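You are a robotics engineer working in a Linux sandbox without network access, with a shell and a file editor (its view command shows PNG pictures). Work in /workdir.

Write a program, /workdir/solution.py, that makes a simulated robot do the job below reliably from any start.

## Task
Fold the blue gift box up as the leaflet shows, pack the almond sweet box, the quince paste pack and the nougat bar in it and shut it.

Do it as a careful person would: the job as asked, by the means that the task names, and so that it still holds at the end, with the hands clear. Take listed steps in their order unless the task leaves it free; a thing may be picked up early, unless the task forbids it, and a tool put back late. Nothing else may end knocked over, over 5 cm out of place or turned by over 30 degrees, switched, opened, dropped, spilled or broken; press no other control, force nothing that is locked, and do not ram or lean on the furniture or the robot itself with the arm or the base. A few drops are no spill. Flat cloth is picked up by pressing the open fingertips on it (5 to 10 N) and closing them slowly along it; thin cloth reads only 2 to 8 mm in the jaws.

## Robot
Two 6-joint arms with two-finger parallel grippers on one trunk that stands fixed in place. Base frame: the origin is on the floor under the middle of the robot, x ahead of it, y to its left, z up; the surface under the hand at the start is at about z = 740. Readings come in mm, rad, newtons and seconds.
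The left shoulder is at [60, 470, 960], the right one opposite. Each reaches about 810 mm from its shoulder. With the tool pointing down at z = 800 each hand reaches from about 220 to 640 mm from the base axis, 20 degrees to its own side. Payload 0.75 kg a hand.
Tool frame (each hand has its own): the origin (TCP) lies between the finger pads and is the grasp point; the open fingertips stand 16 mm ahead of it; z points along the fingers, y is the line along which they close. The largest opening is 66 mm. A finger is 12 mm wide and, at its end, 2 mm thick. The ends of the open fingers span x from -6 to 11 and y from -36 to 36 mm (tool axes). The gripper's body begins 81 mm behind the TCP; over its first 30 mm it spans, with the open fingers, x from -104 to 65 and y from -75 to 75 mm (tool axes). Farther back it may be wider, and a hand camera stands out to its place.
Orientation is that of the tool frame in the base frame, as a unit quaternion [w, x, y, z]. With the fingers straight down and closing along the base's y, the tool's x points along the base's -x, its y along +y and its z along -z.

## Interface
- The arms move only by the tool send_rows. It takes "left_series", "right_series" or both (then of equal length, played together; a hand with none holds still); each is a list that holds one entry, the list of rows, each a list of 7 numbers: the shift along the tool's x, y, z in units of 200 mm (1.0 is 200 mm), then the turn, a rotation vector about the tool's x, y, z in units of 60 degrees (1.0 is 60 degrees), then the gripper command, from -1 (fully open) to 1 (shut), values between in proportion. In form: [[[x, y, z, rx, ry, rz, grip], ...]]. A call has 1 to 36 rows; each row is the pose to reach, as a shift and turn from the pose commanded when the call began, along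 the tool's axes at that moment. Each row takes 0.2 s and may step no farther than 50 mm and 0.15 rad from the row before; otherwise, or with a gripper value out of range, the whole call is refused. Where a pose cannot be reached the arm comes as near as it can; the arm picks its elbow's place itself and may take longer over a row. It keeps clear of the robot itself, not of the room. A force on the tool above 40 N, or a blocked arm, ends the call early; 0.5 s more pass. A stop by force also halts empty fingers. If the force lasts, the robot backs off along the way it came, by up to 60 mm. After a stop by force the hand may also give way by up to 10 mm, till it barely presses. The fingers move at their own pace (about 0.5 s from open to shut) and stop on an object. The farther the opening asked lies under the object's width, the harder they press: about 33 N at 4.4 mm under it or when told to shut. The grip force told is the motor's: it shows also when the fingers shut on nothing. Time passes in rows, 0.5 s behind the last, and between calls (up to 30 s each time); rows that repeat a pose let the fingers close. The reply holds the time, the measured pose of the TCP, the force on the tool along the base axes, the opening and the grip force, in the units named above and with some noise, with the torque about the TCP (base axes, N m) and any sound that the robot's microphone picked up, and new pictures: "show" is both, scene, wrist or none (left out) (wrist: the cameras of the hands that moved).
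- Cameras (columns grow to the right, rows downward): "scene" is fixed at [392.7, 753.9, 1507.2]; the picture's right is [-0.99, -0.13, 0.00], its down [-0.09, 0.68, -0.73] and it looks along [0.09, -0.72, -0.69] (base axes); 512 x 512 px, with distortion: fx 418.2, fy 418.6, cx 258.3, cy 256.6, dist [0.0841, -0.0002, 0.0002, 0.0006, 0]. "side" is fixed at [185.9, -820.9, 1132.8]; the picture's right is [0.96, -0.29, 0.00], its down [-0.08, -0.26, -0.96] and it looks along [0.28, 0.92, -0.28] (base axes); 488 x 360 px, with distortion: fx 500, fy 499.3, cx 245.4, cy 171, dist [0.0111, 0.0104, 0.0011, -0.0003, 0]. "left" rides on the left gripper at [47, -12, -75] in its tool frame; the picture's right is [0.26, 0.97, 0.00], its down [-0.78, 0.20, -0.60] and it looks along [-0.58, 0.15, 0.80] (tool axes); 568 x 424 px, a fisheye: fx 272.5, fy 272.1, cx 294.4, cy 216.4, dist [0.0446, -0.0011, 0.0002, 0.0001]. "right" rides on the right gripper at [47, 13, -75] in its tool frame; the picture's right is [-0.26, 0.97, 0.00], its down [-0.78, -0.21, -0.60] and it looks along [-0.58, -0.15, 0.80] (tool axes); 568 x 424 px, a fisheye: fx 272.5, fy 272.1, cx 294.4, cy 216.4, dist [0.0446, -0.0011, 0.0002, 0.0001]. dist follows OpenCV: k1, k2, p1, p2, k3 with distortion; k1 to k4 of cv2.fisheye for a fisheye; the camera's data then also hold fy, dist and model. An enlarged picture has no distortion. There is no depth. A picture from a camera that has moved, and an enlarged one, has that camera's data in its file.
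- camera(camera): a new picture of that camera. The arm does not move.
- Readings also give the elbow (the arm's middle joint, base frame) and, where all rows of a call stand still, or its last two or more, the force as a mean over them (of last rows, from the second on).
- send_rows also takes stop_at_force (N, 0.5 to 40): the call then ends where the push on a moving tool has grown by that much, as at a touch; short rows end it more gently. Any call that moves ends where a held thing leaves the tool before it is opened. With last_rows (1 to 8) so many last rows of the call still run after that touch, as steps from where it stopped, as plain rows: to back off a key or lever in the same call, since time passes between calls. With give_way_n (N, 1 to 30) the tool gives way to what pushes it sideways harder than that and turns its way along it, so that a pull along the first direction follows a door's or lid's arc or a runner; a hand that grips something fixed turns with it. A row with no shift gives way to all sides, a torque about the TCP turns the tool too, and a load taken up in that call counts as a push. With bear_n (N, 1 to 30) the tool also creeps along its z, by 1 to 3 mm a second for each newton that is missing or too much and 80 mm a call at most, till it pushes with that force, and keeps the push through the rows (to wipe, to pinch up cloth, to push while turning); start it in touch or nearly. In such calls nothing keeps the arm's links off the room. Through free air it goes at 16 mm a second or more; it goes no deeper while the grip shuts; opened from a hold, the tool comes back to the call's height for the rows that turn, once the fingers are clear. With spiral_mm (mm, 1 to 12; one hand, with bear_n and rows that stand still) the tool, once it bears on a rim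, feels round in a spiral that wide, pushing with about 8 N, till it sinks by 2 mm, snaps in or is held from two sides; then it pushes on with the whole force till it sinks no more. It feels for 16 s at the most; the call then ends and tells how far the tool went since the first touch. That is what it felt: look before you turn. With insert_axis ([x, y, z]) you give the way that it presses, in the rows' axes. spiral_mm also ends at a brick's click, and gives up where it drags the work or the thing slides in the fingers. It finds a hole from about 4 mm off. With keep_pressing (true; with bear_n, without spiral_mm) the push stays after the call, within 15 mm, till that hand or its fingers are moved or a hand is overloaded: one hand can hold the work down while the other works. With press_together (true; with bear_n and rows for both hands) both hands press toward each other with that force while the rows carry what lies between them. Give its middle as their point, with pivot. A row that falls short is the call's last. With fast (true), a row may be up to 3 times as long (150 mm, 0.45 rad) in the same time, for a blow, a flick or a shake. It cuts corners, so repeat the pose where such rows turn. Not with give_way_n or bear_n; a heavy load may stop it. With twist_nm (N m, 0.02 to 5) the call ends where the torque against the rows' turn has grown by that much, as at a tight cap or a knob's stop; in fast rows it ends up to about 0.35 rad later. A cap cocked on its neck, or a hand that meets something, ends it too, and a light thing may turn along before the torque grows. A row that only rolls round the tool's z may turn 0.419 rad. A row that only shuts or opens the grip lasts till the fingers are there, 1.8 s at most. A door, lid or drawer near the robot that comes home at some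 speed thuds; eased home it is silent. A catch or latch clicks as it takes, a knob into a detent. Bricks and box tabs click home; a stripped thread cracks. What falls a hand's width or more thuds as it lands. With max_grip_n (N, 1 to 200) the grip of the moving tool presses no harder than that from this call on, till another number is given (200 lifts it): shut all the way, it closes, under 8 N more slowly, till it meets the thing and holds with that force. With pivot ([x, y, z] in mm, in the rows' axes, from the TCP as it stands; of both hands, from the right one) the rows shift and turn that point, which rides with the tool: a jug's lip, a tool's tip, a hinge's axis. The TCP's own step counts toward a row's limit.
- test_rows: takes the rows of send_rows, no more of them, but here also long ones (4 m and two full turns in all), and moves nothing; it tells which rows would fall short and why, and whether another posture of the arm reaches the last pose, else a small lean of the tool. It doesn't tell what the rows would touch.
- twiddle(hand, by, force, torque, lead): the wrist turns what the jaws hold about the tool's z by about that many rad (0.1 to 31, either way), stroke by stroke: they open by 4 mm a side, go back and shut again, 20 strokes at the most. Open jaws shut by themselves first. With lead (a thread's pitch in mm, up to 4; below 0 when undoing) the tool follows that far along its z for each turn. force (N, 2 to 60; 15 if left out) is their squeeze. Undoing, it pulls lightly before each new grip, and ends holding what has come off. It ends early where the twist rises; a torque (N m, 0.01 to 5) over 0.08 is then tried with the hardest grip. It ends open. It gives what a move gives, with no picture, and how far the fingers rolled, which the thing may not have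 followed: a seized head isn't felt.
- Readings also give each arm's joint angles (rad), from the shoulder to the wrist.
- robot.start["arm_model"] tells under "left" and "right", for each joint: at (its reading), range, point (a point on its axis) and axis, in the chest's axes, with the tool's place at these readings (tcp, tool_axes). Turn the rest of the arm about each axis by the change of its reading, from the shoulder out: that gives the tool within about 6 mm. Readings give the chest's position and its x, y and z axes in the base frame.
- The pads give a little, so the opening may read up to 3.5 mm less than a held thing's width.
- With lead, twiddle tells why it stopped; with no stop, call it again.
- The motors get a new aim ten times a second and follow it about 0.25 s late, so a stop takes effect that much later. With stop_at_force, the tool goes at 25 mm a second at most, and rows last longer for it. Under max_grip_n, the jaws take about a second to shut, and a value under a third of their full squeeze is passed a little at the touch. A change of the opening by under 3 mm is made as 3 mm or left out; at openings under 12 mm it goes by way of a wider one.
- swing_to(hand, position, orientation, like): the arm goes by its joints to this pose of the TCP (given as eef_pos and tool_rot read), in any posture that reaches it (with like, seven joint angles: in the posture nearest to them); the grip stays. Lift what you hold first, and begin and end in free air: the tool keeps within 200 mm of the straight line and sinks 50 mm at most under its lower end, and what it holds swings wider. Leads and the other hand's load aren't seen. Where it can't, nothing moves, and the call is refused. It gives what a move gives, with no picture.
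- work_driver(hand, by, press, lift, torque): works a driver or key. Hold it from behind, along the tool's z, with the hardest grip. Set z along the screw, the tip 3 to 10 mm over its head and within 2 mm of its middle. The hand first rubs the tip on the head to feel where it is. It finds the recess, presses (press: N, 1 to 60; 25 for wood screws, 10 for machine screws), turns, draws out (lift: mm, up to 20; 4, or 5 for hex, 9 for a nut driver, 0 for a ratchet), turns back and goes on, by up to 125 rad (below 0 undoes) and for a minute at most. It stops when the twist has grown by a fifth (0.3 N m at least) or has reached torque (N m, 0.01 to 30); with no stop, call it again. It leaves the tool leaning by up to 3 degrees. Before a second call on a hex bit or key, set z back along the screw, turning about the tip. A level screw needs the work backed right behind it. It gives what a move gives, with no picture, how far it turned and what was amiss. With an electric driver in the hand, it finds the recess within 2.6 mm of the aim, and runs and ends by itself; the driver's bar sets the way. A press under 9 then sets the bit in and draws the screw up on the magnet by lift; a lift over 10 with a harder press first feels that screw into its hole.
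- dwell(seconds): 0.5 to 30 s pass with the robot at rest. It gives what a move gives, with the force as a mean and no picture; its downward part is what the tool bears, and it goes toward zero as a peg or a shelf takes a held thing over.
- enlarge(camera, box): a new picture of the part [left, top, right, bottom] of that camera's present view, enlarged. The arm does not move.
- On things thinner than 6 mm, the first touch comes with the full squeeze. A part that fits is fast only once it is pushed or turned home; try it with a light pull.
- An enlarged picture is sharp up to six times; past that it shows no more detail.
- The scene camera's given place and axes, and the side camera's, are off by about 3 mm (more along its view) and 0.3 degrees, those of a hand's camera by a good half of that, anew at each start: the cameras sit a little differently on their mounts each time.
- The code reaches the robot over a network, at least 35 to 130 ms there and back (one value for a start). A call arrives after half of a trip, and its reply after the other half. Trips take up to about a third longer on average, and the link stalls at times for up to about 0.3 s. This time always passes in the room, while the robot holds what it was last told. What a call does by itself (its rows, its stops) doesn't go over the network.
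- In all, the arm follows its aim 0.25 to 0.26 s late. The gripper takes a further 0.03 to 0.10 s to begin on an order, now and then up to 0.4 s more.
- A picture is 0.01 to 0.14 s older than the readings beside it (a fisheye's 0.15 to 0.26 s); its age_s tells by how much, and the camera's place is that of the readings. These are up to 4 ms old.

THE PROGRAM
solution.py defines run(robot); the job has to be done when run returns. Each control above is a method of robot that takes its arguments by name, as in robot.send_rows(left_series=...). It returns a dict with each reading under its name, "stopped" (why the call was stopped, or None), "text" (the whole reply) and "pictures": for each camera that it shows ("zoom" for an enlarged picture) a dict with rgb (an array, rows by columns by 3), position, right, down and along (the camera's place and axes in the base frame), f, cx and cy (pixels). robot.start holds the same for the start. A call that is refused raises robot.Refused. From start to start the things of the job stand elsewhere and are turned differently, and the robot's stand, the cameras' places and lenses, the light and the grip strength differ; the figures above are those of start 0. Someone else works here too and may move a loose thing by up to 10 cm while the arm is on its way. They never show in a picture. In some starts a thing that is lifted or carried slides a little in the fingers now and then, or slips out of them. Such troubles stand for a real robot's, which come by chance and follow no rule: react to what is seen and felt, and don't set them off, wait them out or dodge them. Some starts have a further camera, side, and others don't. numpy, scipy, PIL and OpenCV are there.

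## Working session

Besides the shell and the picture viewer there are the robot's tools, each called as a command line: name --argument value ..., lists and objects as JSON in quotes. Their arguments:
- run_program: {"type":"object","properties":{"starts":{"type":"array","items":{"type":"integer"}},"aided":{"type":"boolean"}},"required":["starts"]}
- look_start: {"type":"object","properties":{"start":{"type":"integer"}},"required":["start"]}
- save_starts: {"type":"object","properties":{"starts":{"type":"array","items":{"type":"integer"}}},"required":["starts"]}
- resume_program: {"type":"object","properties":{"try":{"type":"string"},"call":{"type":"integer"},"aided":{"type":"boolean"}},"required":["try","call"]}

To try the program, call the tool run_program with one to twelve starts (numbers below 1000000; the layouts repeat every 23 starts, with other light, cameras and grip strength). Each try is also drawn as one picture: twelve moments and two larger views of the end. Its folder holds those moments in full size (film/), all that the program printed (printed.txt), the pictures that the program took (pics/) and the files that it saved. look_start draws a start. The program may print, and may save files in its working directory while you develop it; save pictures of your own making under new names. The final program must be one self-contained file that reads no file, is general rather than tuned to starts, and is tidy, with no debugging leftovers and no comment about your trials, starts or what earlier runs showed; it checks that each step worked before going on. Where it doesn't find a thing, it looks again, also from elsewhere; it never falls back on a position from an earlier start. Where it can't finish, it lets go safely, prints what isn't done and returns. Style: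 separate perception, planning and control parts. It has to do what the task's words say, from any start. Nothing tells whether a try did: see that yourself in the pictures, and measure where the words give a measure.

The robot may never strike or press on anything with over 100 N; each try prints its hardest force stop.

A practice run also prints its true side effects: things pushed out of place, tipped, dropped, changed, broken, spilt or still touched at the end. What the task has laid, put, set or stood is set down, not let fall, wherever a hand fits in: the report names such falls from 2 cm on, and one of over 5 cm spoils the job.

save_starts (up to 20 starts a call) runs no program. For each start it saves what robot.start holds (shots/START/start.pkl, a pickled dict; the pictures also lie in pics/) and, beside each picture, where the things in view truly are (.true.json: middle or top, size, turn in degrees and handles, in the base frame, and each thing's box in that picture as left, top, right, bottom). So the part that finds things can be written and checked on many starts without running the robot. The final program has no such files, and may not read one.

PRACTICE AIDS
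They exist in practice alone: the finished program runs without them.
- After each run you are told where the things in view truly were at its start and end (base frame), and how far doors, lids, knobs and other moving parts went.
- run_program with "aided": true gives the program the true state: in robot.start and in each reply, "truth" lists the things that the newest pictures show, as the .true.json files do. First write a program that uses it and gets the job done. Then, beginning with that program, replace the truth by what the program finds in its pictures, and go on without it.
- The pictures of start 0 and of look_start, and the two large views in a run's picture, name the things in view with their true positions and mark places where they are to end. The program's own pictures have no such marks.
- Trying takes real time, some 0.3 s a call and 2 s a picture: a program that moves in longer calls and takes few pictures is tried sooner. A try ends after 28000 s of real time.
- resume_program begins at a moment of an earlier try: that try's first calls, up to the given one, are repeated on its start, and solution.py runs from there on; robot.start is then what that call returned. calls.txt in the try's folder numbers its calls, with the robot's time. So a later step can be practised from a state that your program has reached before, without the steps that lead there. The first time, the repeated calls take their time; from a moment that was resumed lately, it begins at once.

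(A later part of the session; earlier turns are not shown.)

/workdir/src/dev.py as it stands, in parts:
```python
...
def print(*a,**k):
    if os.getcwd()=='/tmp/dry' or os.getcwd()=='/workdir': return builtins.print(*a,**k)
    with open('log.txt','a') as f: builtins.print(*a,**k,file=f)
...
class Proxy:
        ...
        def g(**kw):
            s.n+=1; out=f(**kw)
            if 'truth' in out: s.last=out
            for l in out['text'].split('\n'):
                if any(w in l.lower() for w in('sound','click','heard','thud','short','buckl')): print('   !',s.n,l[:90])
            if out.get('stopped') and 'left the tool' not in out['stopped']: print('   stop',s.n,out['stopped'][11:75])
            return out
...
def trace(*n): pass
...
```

```bash
cd /workdir; for d in 073_start7 074_start15; do echo == $d; grep -E "crease_rim:1[69]|roll_flap|draw_tabs_in|pinch_wall|press_rim:8|fold_ear:14|lift_flap:1[56]" runs/$d/trace.txt | head -42 | sed -e 's/ dB \[[^]]*\]//' | cut -c1-125; done
```

```text
== 073_start7
#283 fold_ear:14 l [  24 -100   21] e [ 0  1 -1] F [6 2 3] g0/24.0  RBE=90
#298 fold_ear:14 l [-21 -99  17] e [-2  1  0] F [5 1 2] g0/21.1  RFE=83
#311 lift_flap:15 l [ -6 -29 103] e [-1  1  2] F [-4  0  1] g50/0.0  RFE=89 RI=56 RO=86 RR=13
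#312 lift_flap:16 l [  -5 -194   97] e [ 0 -2  0] F [5 3 1] g66/0.1  RFE=82 RI=28 RO=40 RR=1
#324 crease_rim:16 l [ -4 -79  68] e [1 4 1] F [ 2  0 22] g0/23.7  RBE=104 RFE=103 RO=92 RR=69
#326 crease_rim:19 l [  -4 -158   90] e [ 1  0 -1] F [6 2 1] g0/23.6  RBE=90 RFE=82 RO=50 RR=41
#335 roll_flap:5 l [ -5 -67  56] e [ 0 -1  2] F [ 5 -2  2] g50/0.5  RFE=89 RI=45 RO=88 RR=64
#336 roll_flap:7 l [ -4 -73  19] e [1 0 1] F [ 0 -1  4] g35/0.7  front=81 RI=82 RR=70
#339 draw_tabs_in:4 l [ -4 -83  20] e [ 1  3 -1] F [-6  3 -5] g14/1.9  RI=108 RO=90 RR=67
#340 draw_tabs_in:5 l [ -4 -84  20] e [ 1  1 -1] F [ 1  3 -1] g9/13.2  RI=114
#341 draw_tabs_in:10 l [ -5 -84   7] e [ 0  1 -4] F [-2  1 16] g9/13.7  back=82
#342 draw_tabs_in:13 l [  -5 -123  122] e [ 0 -3  1] F [ 0  1 -2] g26/0.0  RFE=82 RI=66 RO=51 RR=41
#354 crease_rim:16 l [ -3 -80  67] e [2 4 0] F [ 3  1 20] g0/23.2  RBE=90 RFE=90 RI=52 RO=88 RR=80
#356 crease_rim:19 l [  -4 -157   91] e [1 1 0] F [6 2 1] g0/23.0  front=82 RBE=89 RFE=82 RI=54 RO=51 RR=48
#365 roll_flap:5 l [ -5 -67  54] e [ 0 -2  0] F [ 7 -2  2] g50/0.6  RFE=89 RI=65 RO=88
#366 roll_flap:7 l [ -5 -73  20] e [0 0 1] F [-1 -1  2] g35/0.5  RI=90 RR=62
#367 draw_tabs_in:4 l [ -2 -84  19] e [ 2  1 -2] F [ 0 -1 -3] g13/1.8  RI=108 RO=90 RR=70
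#368 draw_tabs_in:5 l [ -3 -85  19] e [ 2  1 -2] F [ 2  0 -2] g9/8.7  RI=110
#369 draw_tabs_in:10 l [ -3 -85   5] e [ 2  0 -7] F [-1  1 12] g9/9.1  RI=108 RR=72
#370 draw_tabs_in:13 l [  -8 -120  123] e [-3  0  1] F [ 1  1 -3] g26/0.1  RR=69
#382 crease_rim:16 l [ -3 -79  67] e [2 4 0] F [ 4  1 20] g0/23.7  RBE=91 RFE=91 RI=52 RO=89 RR=82
#384 crease_rim:19 l [  -6 -157   91] e [-1  1  0] F [6 2 1] g0/23.6  RBE=87 RFE=82 RI=54 RO=51 RR=50
#393 roll_flap:5 l [ -4 -67  57] e [ 1 -2  3] F [ 5 -1  1] g50/0.0  RBE=89 RFE=89 RI=60 RO=88
#394 roll_flap:7 l [ -4 -74  20] e [ 1 -1  1] F [0 0 4] g34/0.6  RI=89 RR=65
#395 draw_tabs_in:4 l [ -4 -84  19] e [ 1  2 -2] F [ 2 -1 -4] g14/3.1  RI=105 RO=90 RR=70
#396 draw_tabs_in:5 l [ -4 -85  20] e [ 1  0 -2] F [-7  1  0] g9/16.7  RI=111
#397 draw_tabs_in:10 l [ -5 -85  11] e [0 0 0] F [-1  1 21] g9/17.4  RI=104 RR=76
#398 draw_tabs_in:13 l [  -6 -121  123] e [-1 -1  2] F [ 1  0 -3] g26/0.1  
#406 pinch_wall:4 l [ -8 -72  21] e [-3  1  2] F [-1  0  1] g35/0.1  
#407 draw_tabs_in:4 l [ -4 -86  19] e [ 1 -1 -2] F [ 0 -1 -1] g14/0.0  
#408 draw_tabs_in:5 l [ -4 -85  20] e [ 1  1 -1] F [-7  1  0] g9/6.1  
#409 draw_tabs_in:10 l [ -1 -85   3] e [ 4  1 -8] F [-3  1  9] g9/6.7  
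#410 draw_tabs_in:13 l [  -7 -118  124] e [-2  2  2] F [ 1  0 -3] g26/0.1  
#421 press_rim:8 l [ -6 -84  86] e [-1  0  1] F [ 1  0 -4] g0/23.6  
#464 fold_ear:14 l [16 99 17] e [-1 -1 -2] F [ 4  0 -5] g0/23.6  LBE=84
#479 fold_ear:14 l [-21 100  16] e [-2 -1 -1] F [ 5 -2 -4] g0/22.2  LFE=89
#492 lift_flap:15 l [  1  30 104] e [-1 -1  3] F [0 0 5] g50/0.1  LBE=89 LI=55 LO=88 LR=12
#493 lift_flap:16 l [ -2 190  96] e [ 1 -2 -1] F [-5 -1  1] g66/0.0  LI=27 LO=41 LR=1
#505 crease_rim:16 l [-8 82 66] e [-3 -1 -1] F [-8  2 25] g0/22.4  LO=90 LR=90
#507 crease_rim:19 l [ -7 158  90] e [-2  0 -1] F [0 1 3] g0/22.1  LBE=86 LO=51 LR=52
#515 roll_flap:5 l [ 5 66 57] e [-2  0  2] F [-5  2  2] g50/0.3  LBE=89 LI=35 LO=89 LR=74
#516 roll_flap:7 l [ 9 74 19] e [2 1 1] F [-4  4  5] g32/2.6  LI=56 LR=98
== 074_start15
#305 fold_ear:14 l [ 24 -99  20] e [ 0  2 -1] F [5 2 2] g0/21.0  RBE=87
#320 fold_ear:14 l [ -18 -100   16] e [0 1 0] F [5 1 3] g0/23.7  RFE=84
#333 lift_flap:15 l [ -6 -30 103] e [0 1 1] F [-2 -1  3] g50/0.1  RFE=88 RI=61 RO=83 RR=13
#334 lift_flap:16 l [  -6 -191   96] e [-1  1 -1] F [6 4 1] g66/0.1  RFE=84 RI=29 RO=38 RR=1
#345 crease_rim:16 l [ -4 -79  67] e [1 4 0] F [ 6  0 24] g0/23.6  RBE=89 RFE=90 RI=32 RO=89 RR=68
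#347 crease_rim:19 l [  -4 -158   90] e [ 1  0 -1] F [4 3 1] g0/23.2  RBE=86 RFE=84 RI=29 RO=48 RR=44
#356 roll_flap:5 l [ -3 -66  55] e [ 2 -1  1] F [ 5 -2  2] g50/0.0  RBE=89 RFE=89 RI=43 RO=87 RR=68
#357 roll_flap:7 l [ -5 -72  20] e [0 1 1] F [-2  2  3] g35/0.5  RI=74 RO=88 RR=79
#360 draw_tabs_in:4 l [ -4 -84  20] e [1 2 0] F [-6  2 -3] g15/1.0  RI=107 RR=70
#361 draw_tabs_in:5 l [ -4 -83  21] e [1 2 0] F [-6  3 -1] g9/9.9  RI=110
#362 draw_tabs_in:10 l [ -4 -83   5] e [ 1  2 -6] F [-1  2 11] g9/10.3  RI=108 RO=90 RR=72
#363 draw_tabs_in:13 l [  -5 -123  121] e [ 0 -3 -1] F [ 1 -1 -3] g26/0.1  front=83 RR=69
#375 crease_rim:16 l [ -2 -78  66] e [ 3  5 -1] F [ 8  1 24] g0/22.5  RBE=89 RFE=89 RI=60 RO=88 RR=83
#377 crease_rim:19 l [  -5 -158   90] e [ 0  0 -1] F [6 2 0] g0/22.0  back=83 RBE=86 RFE=84 RI=57 RO=51 RR=50
#386 roll_flap:5 l [ -3 -68  55] e [ 2 -2  1] F [ 6 -2  2] g50/0.3  RBE=89 RFE=89 RI=63 RO=86
#387 roll_flap:7 l [ -3 -71  19] e [2 2 1] F [0 0 3] g35/0.7  RI=87 RO=88 RR=65
#388 draw_tabs_in:4 l [ -4 -82  19] e [ 1  3 -2] F [ 2  1 -4] g13/2.7  RI=107 RO=90 RR=70
#389 draw_tabs_in:5 l [ -4 -83  19] e [ 1  2 -2] F [-4  3 -4] g9/5.5  RI=111
#390 draw_tabs_in:10 l [  1 -83   3] e [ 6  2 -9] F [-4  6  7] g9/6.0  RI=103 RR=77
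#391 draw_tabs_in:13 l [  -4 -124  125] e [ 1 -4  3] F [ 0  1 -4] g26/0.0  
#399 pinch_wall:4 l [ -8 -72  20] e [-3  1  2] F [-1  0  2] g35/0.0  
#400 draw_tabs_in:4 l [ -4 -84  19] e [ 1  1 -2] F [ 1 -1 -3] g14/0.0  
#401 draw_tabs_in:5 l [ -4 -83  19] e [ 1  2 -2] F [-6  3 -1] g9/8.5  
#402 draw_tabs_in:10 l [ -2 -83   6] e [ 3  2 -5] F [-4  3 11] g9/9.7  RI=101 RR=80
#403 draw_tabs_in:13 l [  -5 -122  123] e [ 0 -2  1] F [ 1 -1 -3] g26/0.1  back=88 front=88
#415 press_rim:8 l [ -5 -84  87] e [0 1 1] F [ 1  0 -4] g0/23.4  
#459 fold_ear:14 l [16 98 17] e [-1 -2 -1] F [ 5 -1 -5] g0/22.5  LBE=83
#503 fold_ear:14 l [-18  98  17] e [ 0 -2  1] F [ 5  0 -4] g0/21.8  LFE=88
#518 lift_flap:15 l [  1  31 103] e [-1  0  2] F [-2  0  4] g50/0.0  LBE=89 LI=61 LO=84 LR=13
#519 lift_flap:16 l [ -3 191  97] e [ 0 -1  0] F [-5 -1  0] g66/0.0  LI=29 LO=38 LR=1
#531 crease_rim:16 l [-9 82 65] e [-4 -2 -2] F [-5  3 22] g0/22.1  LO=88 LR=93
#533 crease_rim:19 l [ -6 157  91] e [-1 -1  0] F [ 1 -1  2] g0/22.4  LO=49 LR=54
#541 roll_flap:5 l [ 7 67 55] e [0 2 1] F [-5  4  2] g49/0.1  LI=38 LO=88 LR=74
#542 roll_flap:7 l [ 8 72 20] e [ 1 -1  1] F [-4  2  3] g36/0.7  LI=54 LR=98
#543 draw_tabs_in:4 l [ 9 82 22] e [ 1 -4  1] F [ 0 -1 -1] g16/9.8  LI=99 LO=89 LR=73
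#544 draw_tabs_in:5 l [ 7 83 22] e [-1 -2  0] F [ 3 -4 -3] g13/5.8  LI=104 LR=71
#545 draw_tabs_in:8 l [ 6 86 22] e [-1  0  0] F [-8  0  2] g9/18.4  LI=111
#546 draw_tabs_in:10 l [ 6 85  5] e [-1  0 -6] F [-2 -1 15] g9/8.1  LI=99 LR=82
#547 draw_tabs_in:13 l [  5 125 120] e [-2  5 -2] F [ 4 -3 -2] g26/0.0  
#559 press_rim:8 l [-3 84 87] e [2 0 2] F [-1  1 -4] g0/22.6  
```

```bash
cd /workdir; python3 - <<'E'
import glob,re
for d in sorted(glob.glob('runs/07[34]_start*')):
    A={}; out=[]
    for l in open(d+'/trace.txt'):
        A.update({k:int(v) for k,v in re.findall(r'(\w+)=(-?\d+)',l)})
        f=l.split()[1]; m=re.search(r'\[([^\]]*)\] e \[([^\]]*)\] F \[([^\]]*)\] g(\S+)',l); p=[int(x) for x in m.group(1).split()]; F=m.group(3).split()
        if p[1]>0 and f.startswith(('crease','draw')): break
        if f=='crease_rim:16': out.append(f"| f{A['front']} b{A['back']} cre v{p[1]} z{p[2]} RR{A['RR']}")
        if f=='roll_flap:7': out.append(f"roll RR{A['RR']} RI{A['RI']}")
        if f=='draw_tabs_in:5': out.append(f"g{m.group(4)} RR{A['RR']}")
        if f=='draw_tabs_in:10': out.append(f"down z{p[2]} F{F[2]} RR{A['RR']}")
    print(d[5:].replace('start',''),' '.join(out)[:250])
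E
```

```text
073_10 | f80 b81 cre v-80 z68 RR75 roll RR78 RI76 g8/17.0 RR70 down z14 F26 RR79 g9/7.7 RR74 down z5 F11 RR78
073_12 | f88 b81 cre v-81 z70 RR68 roll RR92 RI62 g13/7.0 RR70 down z4 F12 RR81
073_7 | f78 b80 cre v-79 z68 RR69 roll RR70 RI82 g9/13.2 RR67 down z7 F16 RR67 | f81 b82 cre v-80 z67 RR80 roll RR62 RI90 g9/8.7 RR70 down z5 F12 RR72 | f82 b82 cre v-79 z67 RR82 roll RR65 RI89 g9/16.7 RR70 down z11 F21 RR76 g9/6.1 RR76 down z3 F9 RR76
073_9 | f83 b82 cre v-80 z67 RR78 roll RR89 RI62 g9/7.1 RR69 down z6 F11 RR80
074_11 | f86 b82 cre v-81 z67 RR76 roll RR92 RI61 g13/8.3 RR70 down z6 F12 RR82
074_13 | f84 b82 cre v-80 z67 RR74 roll RR90 RI63 g9/7.1 RR71 down z5 F14 RR83
074_14 | f81 b82 cre v-80 z68 RR77 roll RR86 RI68 g9/7.7 RR70 down z5 F10 RR77 g9/5.8 RR77 down z4 F12 RR81
074_15 | f81 b82 cre v-79 z67 RR68 roll RR79 RI74 g9/9.9 RR70 down z5 F11 RR72 | f83 b82 cre v-78 z66 RR83 roll RR65 RI87 g9/5.5 RR70 down z3 F7 RR77 g9/8.5 RR77 down z6 F11 RR80
074_16 | f85 b81 cre v-82 z68 RR78 roll RR90 RI61 g10/2.7 RR70 down z6 F12 RR81
074_17 | f85 b82 cre v-82 z68 RR77 roll RR91 RI60 g8/19.5 RR70 down z15 F27 RR82
074_20 
074_22 | f85 b82 cre v-81 z68 RR75 roll RR91 RI61 g10/5.7 RR69 down z5 F12 RR82
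074_3 | f87 b81 cre v-80 z67 RR70 roll RR92 RI59 g13/6.5 RR71 down z6 F12 RR82
074_4 | f83 b82 cre v-79 z68 RR78 roll RR89 RI63 g9/15.1 RR70 down z9 F19 RR81
074_5 | f86 b81 cre v-82 z68 RR74 roll RR91 RI62 g9/20.4 RR69 down z6 F11 RR81
074_6 | f86 b81 cre v-80 z69 RR70 roll RR90 RI64 g8/20.5 RR70 down z4 F10 RR80
```

```bash
cd /workdir; python3 - <<'E'
import glob,re,pickle
for d in sorted(glob.glob('runs/07[34]_start*')):
    A={}; out=[]; last=None
    for l in open(d+'/trace.txt'):
        new={k:int(v) for k,v in re.findall(r'(\w+)=(-?\d+)',l)}; A.update(new)
        f=l.split()[1]
        if f.startswith('lift_flap'): break
        if 'front' in new and new['front']>70: out.append(f"{f.replace('raise_','').replace('fold_','')}={new['front']}"+(f"(E{A.get('RFE')})" if 'ear' in f else ''))
    print(d[5:].replace('start',''),' '.join(out)[:250])
E
grep -h "raise_front" runs/073_start7/trace.txt runs/074_start3/trace.txt | cut -c1-140; grep -h -A7 "fold_ear:8" runs/073_start7/trace.txt | sed -n 9,16p | cut -c1-140;  grep -h -A7 "fold_ear:8" runs/073_start12/trace.txt | sed -n 9,16p | cut -c1-140
```

```text
073_10 front:14=135 front:15=148 front:17=93 let_go:8=95 let_go:10=93 ear:11=80(E140)
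073_12 front:14=140 front:15=151 front:17=96 slide:4=98 let_go:10=96 ear:11=93(E43) ear:11=88(E143)
073_7 front:14=134 front:15=147 front:17=92 ear:11=78(E137)
073_9 front:14=136 front:15=148 front:17=93 ear:11=83(E143)
074_11 front:14=137 front:15=151 front:17=95 ear:11=92(E87) ear:11=86(E150)
074_13 front:14=136 front:15=148 front:17=93 ear:11=91(E84) ear:11=84(E142)
074_14 front:14=137 front:15=149 front:17=95 ear:11=92(E86) ear:11=81(E137)
074_15 front:14=139 front:15=146 front:17=88 slide:4=90 let_go:10=89 ear:11=81(E140)
074_16 front:14=136 front:15=148 front:17=93 ear:11=87(E144)
074_17 front:14=137 front:15=149 front:17=93 ear:11=85(E142)
074_20 
074_22 front:14=136 front:15=148 front:17=92 ear:11=85(E144)
074_3 front:14=136 front:15=148 front:17=94 let_go:8=96 let_go:10=94 slide:4=96 let_go:10=94 ear:11=92(E86) ear:11=87(E145)
074_4 front:14=136 front:15=148 front:17=94 slide:4=96 let_go:10=94 ear:11=83(E140)
074_5 front:14=136 front:15=148 front:17=93 ear:11=86(E144)
074_6 front:14=136 front:15=148 front:17=93 slide:4=95 let_go:10=93 ear:11=86(E143)
#192 raise_front:10 r [-93  25  25] e [ 3 -5  3] F [-4  3  2] g66/0.0 dB [1 0 0]  
#194 raise_front:13 r [-79  29  25] e [ 1 -1  2] F [-8  4  2] g66/0.1 dB [1 0 0]  
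#195 raise_front:14 r [-14  26  49] e [ 0 -4  4] F [-9  3  6] g26/0.0 dB [1 0 0]  front=134
#196 raise_front:15 r [-7 26 40] e [-1 -4  6] F [-17   4  18] g26/0.2 dB [1 0 0]  front=147 LFE=-25 RFE=-25
#198 raise_front:17 r [-73  30 101] e [0 0 2] F [ 7 -4 -4] g41/0.0 dB [1 0 0]  front=92 LFE=-29 RFE=-29
#268 raise_front:10 r [-94  26  23] e [ 1 -4  2] F [-6  4  2] g66/0.0 dB [ 1 -1  0]  
#270 raise_front:13 r [-79  28  24] e [ 1 -2  1] F [-3  2  2] g66/0.1 dB [1 0 0]  
#271 raise_front:14 r [-14  25  47] e [ 0 -5  2] F [-11   3   7] g27/0.6 dB [1 0 0]  front=136 LFE=-2 RFE=-2
#272 raise_front:15 r [-6 25 39] e [-1 -5  5] F [-18   6  19] g26/0.0 dB [3 1 0]  front=148 LFE=-29 RFE=-29
#274 raise_front:17 r [-74  29  98] e [-1 -1 -1] F [ 7 -4 -4] g38/0.0 dB [3 1 0]  front=94 LFE=-37 RFE=-37
#293 fold_ear:11 l [ -32 -126   16] e [0 0 1] F [-7 -1 -4] g37/0.2 dB [-1 -1  0]  RFE=11
#294 fold_ear:11 l [ -14 -119   15] e [-2  0  1] F [-7 -2 -3] g32/1.1 dB [-1 -1  0]  RFE=45
#295 fold_ear:11 l [ -8 -93  16] e [ 1 -2 -1] F [-5 -3 -4] g17/0.0 dB [-1 -1  0]  RFE=86
#296 fold_ear:11 l [-32 -54  16] e [ 3  0 -2] F [5 0 3] g0/21.0 dB [-4 -1 -2]  front=78 RFE=137
#298 fold_ear:14 l [-21 -99  17] e [-2  1  0] F [5 1 2] g0/21.1 dB [-4 -1 -2]  RFE=83
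#299 fold_ear:15 l [ -14 -141   70] e [ 1  2 -1] F [ 1  1 -3] g0/20.9 dB [-4 -1 -2]  
#308 lift_flap:10 l [  -5 -202   30] e [0 1 1] F [-1 -2  2] g66/0.1 dB [1 0 0]  
--
#359 fold_ear:11 l [ -33 -125   15] e [0 0 1] F [-6 -2 -4] g37/0.4 dB [-4  0  0]  RFE=13
#360 fold_ear:11 l [ -15 -120   15] e [-3 -1  2] F [-8 -2 -3] g32/1.3 dB [-4  0  0]  front=93 RFE=43 RR=-0
#361 fold_ear:11 l [ -7 -93  16] e [ 2 -2 -1] F [-5 -3 -4] g16/0.1 dB [-4  0  0]  RFE=87
#362 fold_ear:11 l [-32 -55  17] e [ 3  0 -1] F [ 4 -1  3] g0/20.4 dB [-4  0  0]  front=88 RFE=143
#364 fold_ear:14 l [ -21 -100   16] e [-2  0  0] F [4 2 2] g0/20.6 dB [-3  0  0]  RFE=87
#365 fold_ear:15 l [ -14 -142   72] e [1 1 1] F [-1  1 -4] g0/20.2 dB [-3  0  0]  
#374 lift_flap:10 l [  -5 -202   30] e [0 1 1] F [-1 -2  2] g66/0.1 dB [-3  0  0]  
--
```

```bash
cd /workdir; wc -l src/*.py; cat src/job.py
```

```text
   309 src/arm.py
   137 src/dev.py
   192 src/geo.py
   116 src/item.py
   549 src/job.py
   393 src/plan.py
   189 src/see.py
   183 src/track.py
   214 src/work.py
  2282 total


# ---------------------------------------------------------------- control: the single steps
SETTING_TIME = 10.0  # for which a crease is held overbent, so that it keeps more of the bend


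class Steps(Hands):
    """Each step notes the angles that it is going to leave as soon as it is at the panel."""

    def survey(self):
        """Finds the blank, and calibrates both hands on it. Returns whether all views agree."""
        views = []
        for arm in (self.left, self.right):
            self.park(arm.other)
            found = 0
            for index in range(len(SURVEY[arm.name])):
                self.fly(arm, survey_view(arm.name, index, self.box))
                picture = arm.look()
                seen, weight, share = fit_blank(picture, spot_blank(picture)[0])
                if share > 0.6:
                    views.append((picture, seen, weight))
                    found += 1
                    if len(views) == 1:
                        self.box = levelled(picture.pose @ seen)
            if found < 4:
                return False
        self.park(self.right)
        self.box, misfits = calibrate({"left": self.left, "right": self.right}, views)
        self.stations = stations_for(self.box)
        note("views", len(views), np.array(misfits), self.box[:2, 3], yaw_of(self.box))
        return np.sort(misfits)[-2] < 7

    def pry(self, name):
        """Lifts a flat panel's edge: one fingertip stands on the crease, the other presses on the
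        cut edge, and the hand tilts."""
        arm, wide = self.left, min(FULL_GAP, PRYING[name][1] + 5)

        def pose(angle, gap):
            return self.box @ prying(name, wide, angle, gap)

        self.approach(arm, raised(pose(-2.3, wide), 60), raised(pose(-2.3, wide), 8), wide)
        self.angles[name] = 21
        arm.settle()
        push = arm.bear(pose(-2.3, wide), 25)
        arm.move(pose(-2.3, wide - 4.5), gap=0, push=-push * EZ, stay=6, max_grip_n=9)
        gap = arm.gap
        for start, stop, step, more in ((-2.3, 15, 4, 2), (15, 53, 6, 4), (53, 22, 6, -2)):
            arm.move([pose(a, gap) for a in sweep(start, stop, step=step)], push=-(push + more) * EZ)
        arm.move([pose(22, FULL_GAP)] * 2, gap=FULL_GAP, push=[-push / 2 * EZ, -3 * EZ], max_grip_n=200)
        self.lift_off(arm)

    def raise_front(self):
        arm, at = self.right, self.box @ crease("front", {}, 30)

        def through(force, *keys):
            way = sweep(*keys)
            arm.move([at @ lifting(*key, flip=-1) for key in way], step=9, gap=way[:, 3],
                     push=[at[:3, :3] @ turn(-EY, a)[:3, :3] @ [0, 0, force] for a in way[:, 1]])

        self.hold_down(self.left, pressing([38, 0, CARD], 25, 0, 90))
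        start = at @ lifting(68, 4, 30, flip=-1)
        self.approach(arm, raised(start, 10), start, FULL_GAP)
        self.angles.update({"front": 90, "left front ear": -40, "right front ear": -40})
        arm.settle()
        through(0, (68, 4, 30, 66), (51, 5, 34, 66))
        through(2, (51, 5, 34, 66), (48, 45, 42, 66), (48, 100, 42, 40), (48, 136, 45, 26))
        through(9, (48, 136, 45, 26), (48, 152, 45, 26))
        self.link.wait(1.5 * SETTING_TIME)
        through(0, (48, 148, 45, 26), (50, 75, 42, 40), (90, 70, 42, 40))
        self.park(arm)

    def take_lid(self):
        """Slips a finger under the tuck flap, and on under the lid."""
        arm, gap = self.left, 56
        at = self.box @ crease("tuck", {}, 0)
        self.approach(arm, raised(at @ lifting(66, 4, 50, gap), 10), at @ lifting(66, 4, 50, gap), gap)
        arm.settle()
        arm.move(at @ lifting(42, 5, 50, gap), step=5)
        arm.move(self.box @ under_tuck(15, 22, gap), step=8)
        arm.move([self.box @ under_tuck(tuck, 76, gap) for tuck in (15, 0)], step=8)
        arm.move([self.box @ lid_grip(12, 25) @ frame(pos=[0, 1.5 - g / 2, 0]) for g in (42, 28, 14, 3)],
                 gap=[42, 28, 14, 0], stay=3)
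        if not 1 < arm.gap < 6:
            raise Mishap("the jaws have not shut on the lid")

    def raise_back(self):
        """Stands the back wall up by the lid."""
        arm, out = self.left, self.box[:3, 0]

        def through(*keys):
            """Keys are (back wall's angle, lid's slope, pull along the lid, push across the wall, push down)."""
            way = sweep(*keys)
            arm.move([self.box @ lid_grip(b, s) for b, s in way[:, :2]], step=10,
                     push=[pull * (cd(s) * out + sd(s) * EZ) + push * (cd(b) * EZ - sd(b) * out) - down * EZ
                           for b, s, pull, push, down in way])

        keys = [(12, 25, 0, 0, 0), (35, 35, 3, 1.5, 0), (55, 35, 3, 2, 0), (60, 22, 2, 2, 0), (88, 42, 0, 2.5, 5),
                (102, 56, 0, 1.5, 8)]
        self.hold_down(self.right, pressing([10, 25, CARD], 28, 145, 0))
        back, slope = self.angles["back"], self.angles["back"] + self.angles["lid"]
        if slope < 20 and back < 20:
            self.take_lid()
        else:
            self.approach(arm, self.box @ lid_grip(back, slope, 185), self.box @ lid_grip(back, slope), 50)
            arm.jaws(0, rows=4)
            keys = [(back, slope, 0, 0, 0)] + [key for key in keys if key[0] > min(back, 100)]
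        self.angles.update({"back": 90, "lid": -28, "tuck": 11, "left back ear": -40, "right back ear": -40})
        through(*keys)
        self.let_go()
        through(keys[-1], (112, 68, 0, 0.5, 8), (135, 90, 0, 0, 6))
        through((135, 90, 0, 0, 6), (150, 103, 0, 0, 18))
        self.link.wait(1.5 * SETTING_TIME)
        through((150, 103, 0, 0, 4), (125, 97, 0, 0, 1), (88, 62, 0, 0, 1))
        arm.jaws(30)
        arm.move(self.box @ lid_grip(88, 62, 185), step=20)

    def hold_for(self, side):
        """The right hand holds the box while the left one builds that side."""
        if side == "right":
            self.hold_down(self.right, pressing([-10, 64, CARD], 38, 92, 25))
        else:
            self.hold_front(self.right, 25, 12)

    def fold_ear(self, side, wall, to=148):
        arm, name, wall_angle = self.left, f"{side} {wall} ear", np.clip(self.angles[wall], 80, 88)

        def pose(angle):
            return self.box @ behind_ear(side, wall, wall_angle, angle)[0]

        self.hold_for(side)
        stops = (-62, 10, 45, 90, to)
        self.approach(arm, drawn_back(pose(stops[0]), 100), pose(stops[0]), behind_ear(side, wall, 90, stops[0])[1])
        self.angles[name] = 88
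        for way in (sweep(a, b, step=10) for a, b in zip(stops, stops[1:])):
            arm.move([pose(a) for a in way], gap=[behind_ear(side, wall, 90, a)[1] for a in way], step=9)
        self.link.wait(SETTING_TIME)
        aside = frame(pos=SIDE[side] * 20 * self.box[:3, 1]) @ pose(105)
        arm.move([pose(a) for a in sweep(to, 105, step=15)] + [aside], step=15)
        self.lift_off(arm, 60)

    def expect_flap(self, side, outer, rim, inner):
        self.angles.update({f"{side} outer": outer, f"{side} rim": rim, f"{side} inner": inner})

    def lift_flap(self, side):
        """Bends the outer wall up from under the inner one, so that the flap stays off the table."""
        arm = self.left

        def through(*keys, step=7, speed=12):
            way = sweep(*keys, step=step)
            arm.move([self.box @ under_flap(side, *key) for key in way], gap=way[:, 5], step=speed)

        self.hold_for(side)
        start = [self.box @ astride(side, x, z, 45, 66) for x, z in ((142, 15), (138, 4), (113, 4))]
        self.approach(arm, start[0], start[1], FULL_GAP)
        self.expect_flap(side, 40, 5, 26)
        arm.settle()
        arm.move(start[2], step=6)
        through((0, 0, 15, 20, 45, 66), (30, 8, 28, 20, 45, 66))
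        through((30, 8, 28, 20, 45, 66), (60, 15, 35, 22, 40, 66), (90, 22, 42, 24, 30, 50))
        through((90, 22, 42, 24, 30, 50), (35, 5, 25, 22, 45, 66), (25, 0, 10, -15, 45, 66), step=12, speed=20)

    def crease_rim(self, side):
        """Pushes the flap upright by the corner between rim and inner wall, and presses the rim down.

        Without this, the inner wall's crease takes nearly the whole turn and the tabs stay too high.
        """
        arm = self.left

        def pose(*key):
            return self.box @ butting(side, *key)

        self.hold_for(side)
        self.approach(arm, pose(100, 42, 60), pose(75, 38, 60), 0)
        self.expect_flap(side, 52, 48, 26)
        arm.move([pose(*key) for key in sweep((75, 38, 60), (48, 46, 60), (30, 61, 58), (10, 70.5, 56))], step=10)
        arm.settle()
        keys = [(1.2, 72.8, 50), (-0.5, 72.8, 42), (-2.3, 71.8, 32), (-4, 69.2, 18), (-4.5, 65.5, 0)]
        arm.move([pose(*key) for key in keys], step=3,
                 push=[force * pose(*key)[:3, 2] for key, force in zip(keys, (4, 10, 15, 17, 17))])
        self.link.wait(SETTING_TIME / 2)
        arm.move([arm.goal, pose(0, 75, 0), pose(25, 85, 10), pose(70, 90, 30)], step=15)

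    def straddle(self, side, *keys, step=4):
        way = sweep(*keys, step=step)
        self.left.move([self.box @ astride(side, *key) for key in way], gap=way[:, 3], step=10)

    def roll_flap(self, side):
        """One finger stands the outer wall up, the other turns the inner wall down into the box."""
        self.hold_for(side)
        self.fly(self.left, self.box @ astride(side, 100, 25, 65, 66), gap=FULL_GAP)
        self.expect_flap(side, 90, 85, 95)
        self.straddle(side, (100, 25, 65, 66), (58, 37, 65, 66), (16, 43, 65, 66), (4, 50, 40, 58), (2.5, 55, 15, 54),
                      (2.5, 53, 0, 50), step=6)
        self.straddle(side, (2.5, 53, 0, 50), (2.5, 54, 0, 24), (2.5, 44, 0, 22), (2.5, 38, 0, 24), (2.5, 17, 0, 35))
        self.draw_tabs_in(side)

    def pinch_wall(self, side):
        """Takes a side wall again whose tabs have not found their slots."""
        self.hold_for(side)
        self.fly(self.left, self.box @ astride(side, 12, 78, 0, 44), gap=44)
        self.straddle(side, (12, 78, 0, 44), (12, 30, 0, 44), (2.5, 17, 0, 35), step=8)
        self.draw_tabs_in(side)

    def draw_tabs_in(self, side):
        """The jaws close low and without pressing down, lest the tabs jam on the floor. Then they
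        slide down the wall in a light pinch, which draws the tabs into their slots."""
        arm = self.left
        self.straddle(side, (2.5, 17, 0, 35), (3.5, 18, -3, 24), (4.5, 20, -5, 14))
        arm.move(self.box @ astride(side, 2.5, 20, -2, 10), gap=0, stay=5, max_grip_n=9)
        note("   pinch", arm.gap)
        if arm.gap > 3.4 * CARD:
            arm.move(arm.goal, stay=5, max_grip_n=200)
            note("   hard", arm.gap)
        arm.move([self.box @ astride(side, 2.5, z, -2, 10) for z in (17, 10)], push=[-12 * EZ, -16 * EZ], step=3, stay=1,
                 max_grip_n=9)
        note("   down", apply(inv(self.box) @ arm.pose, TIP * EZ), arm.force, arm.gap, arm.squeeze)
        arm.move([self.box @ astride(side, x, z, 0, 26) for x, z in [(10, 14)] * 3 + [(10, 78), (45, 120)]], gap=26,
                 max_grip_n=200)

    def press_rim(self, side):
        """Presses the tabs home."""
        arm = self.left
        over, on = (self.box @ butting(side, -3.5, z, -8, 180) for z in (78, 65))
        self.hold_for(side)
        self.fly(arm, over, gap=0)
        arm.settle(1)
        arm.bear(on, 26)
        arm.move([on, raised(over, 6)])

    def start_wing(self, arm):
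        """Bends a wing part of the way in the jaws: a mere push would only swing the lid."""
        lid, name = self.angles["lid"], f"{arm.name} wing"
        now = (lid, self.angles[name])
        self.take(arm, wing_grip(arm.name, *now), gap=60)
        self.angles.update({"lid": -22, name: 52})
        arm.move([self.box @ wing_grip(arm.name, *key) for key in sweep(now, (-18, now[1] + 15), (-16, 96))])
        self.link.wait(SETTING_TIME / 2)
        arm.move([self.box @ wing_grip(arm.name, *key) for key in sweep((-16, 96), (-22, 52))])
        self.release(arm, 55)

    def fold_wing(self, arm, to):
        """One finger turns the wing forwards while the other goes behind the lid; they pinch it."""
        lid, name, pinch = self.angles["lid"], f"{arm.name} wing", 4.5 + 42 * sd(to)

        def through(*keys, step=7):
            way = sweep(*keys, step=step)
            arm.move([self.box @ behind_wing(arm.name, *key) for key in way], gap=way[:, 4], step=12)

        start = (lid - 3, min(self.angles[name] - 28, 50), 36, 0, 60)
        pose = self.box @ behind_wing(arm.name, *start)
        self.approach(arm, drawn_back(pose, 40), pose, 50)
        self.angles[name] = 88
        through(start, (lid, 60, 35, 0, 66), (lid, 90, 34, 0, 66))
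        through((lid, 90, 34, 0, 66), (lid, 125, 38, 0, 50))
        through((lid, 125, 38, 0, 50), (lid + 2, 145, 42, 0, 34), (lid + 4, to, 42, 0, pinch))
        self.link.wait(SETTING_TIME)
        through((lid + 4, to, 42, 0, pinch), (lid - 2, 130, 38, 0, 48), (-31, 100, 37, 0, 62), (-31, 80, 38, 0, 66),
                (-31, 60, 50, 0, 66), step=10)
        arm.move(drawn_back(arm.goal, 50))

    def fold_tuck(self):
        arm, now = self.left, (self.angles["lid"], self.angles["tuck"])
        self.hold_front(self.right)
        self.take(arm, tuck_grip(*now), gap=FULL_GAP)
        self.angles.update(lid=-22, tuck=48)
        arm.move([self.box @ tuck_grip(*key) for key in sweep(now, (-22, 104))])
        arm.move([self.box @ tuck_grip(*key) for key in sweep((-22, 104), (-22, 52), step=10)])
        self.release(arm, 60)

    def lead_lid(self, pose, *keys, **options):
        """Keys are the arguments of pose, and the push along the lid towards its crease."""
        way = sweep(*keys, step=5)
        self.left.move([self.box @ pose(*key[:-1]) for key in way], gap=way[:, -2], step=10,
                       push=[key[-1] * self.box[:3, :3] @ [sd(key[0]), 0, -cd(key[0])] for key in way], **options)

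    def pinch_tuck(self):
        """Bends the tuck, and takes the corner between it and the lid in the jaws. Returns the lid's angle.

        The push on the tuck slides the box unless the lid is nearly upright, or the other hand stops it.
        """
        lid, tuck = self.angles["lid"], self.angles["tuck"]
        at = np.clip(lid + 8, 14, 40)
        lean = at - 31
        start = (lid - 4, tuck - 14, np.interp(lid, [-34, -18, 10, 55], [19, -2, -14, 0]), 60, 0)
        bent = (np.interp(lid, [-28, 0, 48], [-14, 14, 46]), max(68, tuck), np.interp(lid, [10, 55], [-10, 8]), 60, 2)
        square, acute = (np.clip(lid + 3, at - 9, at + 2), 85, lean + 3, 60, 3), (at - 2, 105, lean + 3, 48, 4)
        if lid > 10:
            self.approach(self.right, drawn_back(self.box @ backstop(), 70), self.box @ backstop(), 0)
            self.holder = self.right
        pose = self.box @ on_tuck(*start[:-1])
        self.approach(self.left, raised(pose, 30), pose, 60)
        self.angles.update(lid=90, tuck=90)
        self.lead_lid(on_tuck, start, bent, square, acute)
        self.lead_lid(on_tuck, acute, (at, 117, lean, 40, 4.5), stay=3, max_grip_n=10)
        if self.holder is None:
            self.box = self.box @ frame(pos=12 * EX)
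        else:
            self.right.move(drawn_back(self.right.goal, 70))
            self.holder = None
        return at

    def lead_tuck_in(self):
        """Turns the pinched corner down till the tuck is in the box; pinched harder if it lands on the wall."""
        at = self.pinch_tuck()
        self.lead_lid(on_lid, (at, at - 31, 37, 4.5), (45, 14, 37, 2))
        for gap in (37, 32):
            self.lead_lid(on_lid, (45, 14, gap, 2), (58, 27, gap, 1), (72, 37, gap, 0))
            if (self.left.pose - self.left.goal)[2, 3] < 9:
                self.lead_lid(on_lid, (72, 37, gap, 0), (77, 22, 46, 0), max_grip_n=200)
                self.lead_lid(on_lid, (77, 22, 46, 0), (78, 12, 66, 0))
                return
            self.lead_lid(on_lid, (72, 37, gap, 0), (58, 27, gap, 1), (45, 14, gap, 2))
        raise Mishap("the lid catches on something")

    def shut_lid(self):
        arm = self.left
        self.make_room(arm)
        if self.angles["lid"] < 68:
            self.lead_tuck_in()
        else:
            self.fly(arm, self.box @ on_lid(60, 12, 66), gap=FULL_GAP)
            self.angles.update(lid=90, tuck=90)
        self.lead_lid(on_lid, (78, 12, 66, 0), (93, 12, 66, 0))
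        arm.move(arm.goal, push=-6 * EZ)
        self.link.wait(SETTING_TIME)
        arm.move(raised(arm.goal, 50))
        self.park(self.right)

    def inspect(self, name, place):
        """An item's pose from a close look at a place, or None if it is not near there."""
        arm, size = self.right, ITEMS[name].size
        for pose in item_views(arm.chain, place, size, box_points(self.box, self.angles))[:3]:
            self.fly(arm, pose, gap=size[1] + 18)
            found = locate_item(arm.look(), name, [place], 110)
            if found is not None:
                return found
        return None

    def find(self, name):
        """Where an item lies, on the board or on the table."""
        for x, y in SEARCH:
            self.fly(self.right, search_view(x, y), gap=FULL_GAP)
            picture = self.right.look()
            score, place = max((spot_item(picture, name, raised(on_table(x, y, 0), height), 200)
                                for height in (BOARD_HEIGHT, 0)), key=lambda found: found[0])
            note("   far", name[0], "%.2f" % score)
            place = self.inspect(name, place) if score > 0.41 and not lies_in(self.box, place) else None
            if place is not None:
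                return place
        raise Mishap(f"the {name} is not to be seen")

    def pick(self, name, place):
        """Grips an item and lifts it. Returns the hand's pose for putting it back."""
        arm, size = self.right, ITEMS[name].size
        grip = picking(arm.chain, place, size)
        self.fly(arm, drawn_back(grip, 60), then=[drawn_back(grip, 24)])
        found = locate_item(arm.look(), name, [place], 20)
        if found is None:
            arm.move(drawn_back(grip, 60))
            found = self.inspect(name, place)
            self.fly(arm, drawn_back(grip, 60))
        if found is None or np.linalg.norm((found - place)[:3, 3]) > 8:
            raise Mishap(f"the {name} has been moved")
        grip = found @ inv(place) @ grip
        arm.move(grip, step=12)
        arm.settle()
        arm.jaws(0, rows=7, max_grip_n=6.5)
        if not self.holds(name):
            raise Mishap(f"the jaws have not shut on the {name}")
        self.contents[name] = frame(pos=[0, PACKED[name][0], CARD])
        arm.move(raised(grip, 60), carrying=True)
        return grip

    def holds(self, name):
        return abs(self.right.gap - ITEMS[name].size[1] + 1) < 6

    def find_in_hand(self, name, held, over):
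        """How the item lies in the fingers. The hand is over the box."""
        arm = self.right
        for up, tilt in ((0, 0), (25, 18), (25, -18)):
            if tilt:
                arm.move(raised(over, up) @ turn(EX, tilt), carrying=True)
            picture = arm.look()
            pose = locate_item(picture, name, [picture.tool @ turn(EY, a, 12 * EZ) @ held for a in (0, 12, -12, 24, -24)],
                               25, (0, 180), tilting=8)
            if pose is not None and self.holds(name):
                self.glance(arm, [apply(pose, item_corners(name, 4))])
                return inv(picture.tool) @ pose
        raise Mishap(f"the {name} has slipped")

    def put_in(self, name):
        """Sets the held item down in the box, allowing for the way it lies in the fingers."""
        arm, size = self.right, ITEMS[name].size
        held = inv(item_grip(size))
        over = raised(self.box @ setting_down(name, held, self.contents), 72)
        self.fly(arm, raised(over, 28), then=[over], carrying=True)
        held = self.find_in_hand(name, held, over)
        goal = self.box @ setting_down(name, held, self.contents)
        arm.move(raised(goal, 66), carrying=True)
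        arm.move(raised(goal, 20), step=15, carrying=True)
        arm.settle(1)
        arm.move(goal, step=7, stay=1)
        arm.jaws(size[1] + 5, max_grip_n=200)
        arm.move([drawn_back(goal, 25), raised(drawn_back(goal, 25), 45)], step=15)

    def put_back(self, name, grip):
        arm = self.right
        arm.move(raised(arm.goal, max(0, 130 - arm.height)))
        self.fly(arm, raised(grip, 90), then=[raised(grip, 20)])
        arm.move(raised(grip, 2), step=7, stay=1)
        arm.jaws(ITEMS[name].size[1] + 18, max_grip_n=200)

    def pack(self, name):
        self.make_room(self.right)
        grip = self.pick(name, self.find(name))
        try:
            self.put_in(name)
        except Mishap:
            if self.holds(name) and self.right.asked_gap == 0:
                self.put_back(name, grip)
            raise
        self.park(self.right)

    def is_packed(self, name):
        """Whether the last look showed a lifted item in the box."""
        if self.contents.pop(name, None) is not None:
            area, place = max((spot_lump(picture, self.box, self.packed_bodies()) for picture in self.pictures),
                              key=lambda found: found[0])
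            note("   lump", area, place[:2, 3])
            if area > 900:
                self.contents[name] = place
        return name in self.contents


# ---------------------------------------------------------------- the job
TRIES = 5


class Job(Steps):
    def attempt(self, what, station, step, done, tries=TRIES):
        """Does a step at a station, and looks; again if it is not done."""
        near = 12
        for _ in range(tries):
            if done():
                return
            try:
                self.bring(station, near)
                near = 12
                step()
                self.look()
            except Mishap as mishap:
                print(f"Trying to {what}: {mishap}")
                near = 2 if isinstance(mishap, OutOfReach) else 12
                self.recover()
        if not done():
            raise Trouble(f"could not {what}")

    def bend(self, name, least, station, step):
        self.attempt(f"fold the panel '{name}'", station, step, lambda: self.angles[name] > least)

    def find_blank(self):
        if not any(self.survey() for _ in range(TRIES)):
            raise Trouble("the flat box is not to be seen")
        self.look()

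    def lift_edges(self):
        for name, station in (("left inner", "flaps"), ("right inner", "flaps"), ("front", "ends"), ("tuck", "ends")):
            self.bend(name, 11, station, lambda: self.pry(name))

    def raise_walls(self):
        self.bend("front", 85, "ends", self.raise_front)
        self.bend("back", 84, "back", self.raise_back)

    def build_side(self, side):
        outer, rim, inner = (f"{side} {part}" for part in ("outer", "rim", "inner"))
        clicks, history = self.link.clicks, [None]

        def curl():
            return self.angles[rim] + self.angles[inner]

        def rolled_in():
            return self.angles[outer] > 78 and curl() > 155

        def next_step():
            if self.link.clicks > clicks and history[-1] != self.press_rim:
                step = self.press_rim
            elif rolled_in():
                step = self.press_rim if history[-1] == self.pinch_wall else self.pinch_wall
            elif history[-1] == self.crease_rim and curl() > (66 if history.count(self.crease_rim) < 2 else 50):
                step = self.roll_flap
            else:
                step = self.crease_rim
            step(side)
            history.append(step)

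        for wall in ("back", "front"):
            self.bend(f"{side} {wall} ear", 70, side, lambda: self.fold_ear(side, wall))
        self.bend(outer, 25, side, lambda: self.lift_flap(side))
        self.attempt(f"roll the {side} inner wall in till its tabs click", side, next_step,
                     lambda: history[-1] == self.press_rim and self.link.clicks > clicks and rolled_in(), 3 * TRIES)
        built = dict.fromkeys((outer, rim, inner, f"{side} front ear", f"{side} back ear", "front", "back"), 90.0)
        self.locked.update(built)
        self.angles.update(built)
        self.seen.update(built)

    def pack_items(self):
        for name in ITEMS:
            self.attempt(f"pack the {name}", "packing", lambda: self.pack(name), lambda: self.is_packed(name))

    def fold_lid_flaps(self):
        def wing(arm):
            name = f"{arm.name} wing"
            self.hold_front(arm.other)
            if self.angles[name] < 35:
                self.start_wing(arm)
            self.fold_wing(arm, 159 if self.seen[name] < 65 else 161)
            if arm is self.right:
                self.park(arm)

        self.bend("right wing", 87, "lid", lambda: wing(self.right))
        self.bend("tuck", 35, "lid", self.fold_tuck)
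        self.bend("left wing", 87, "lid", lambda: wing(self.left))

    def shut(self):
        self.bend("lid", 84, "lid", self.shut_lid)

    def stages(self):
        return [("find the flat box", self.find_blank),
                ("lift the edges of its flaps", self.lift_edges),
                ("raise its front and back walls", self.raise_walls),
                ("build its right side", lambda: self.build_side("right")),
                ("build its left side", lambda: self.build_side("left")),
                ("pack the sweets", self.pack_items),
                ("fold the lid's wings and tuck flap", self.fold_lid_flaps),
                ("shut the lid", self.shut)]


def run(robot):
    job = Job(robot)
    stages = job.stages()
    for index, (_, stage) in enumerate(stages):
        try:
            stage()
        except (Mishap, Trouble) as trouble:
            job.give_up()
            print(f"Stopped: {trouble}. Not done: {', '.join(what for what, _ in stages[index:])}.")
            return
    job.clear_hands()
    print("The box is folded, packed and shut.")
```

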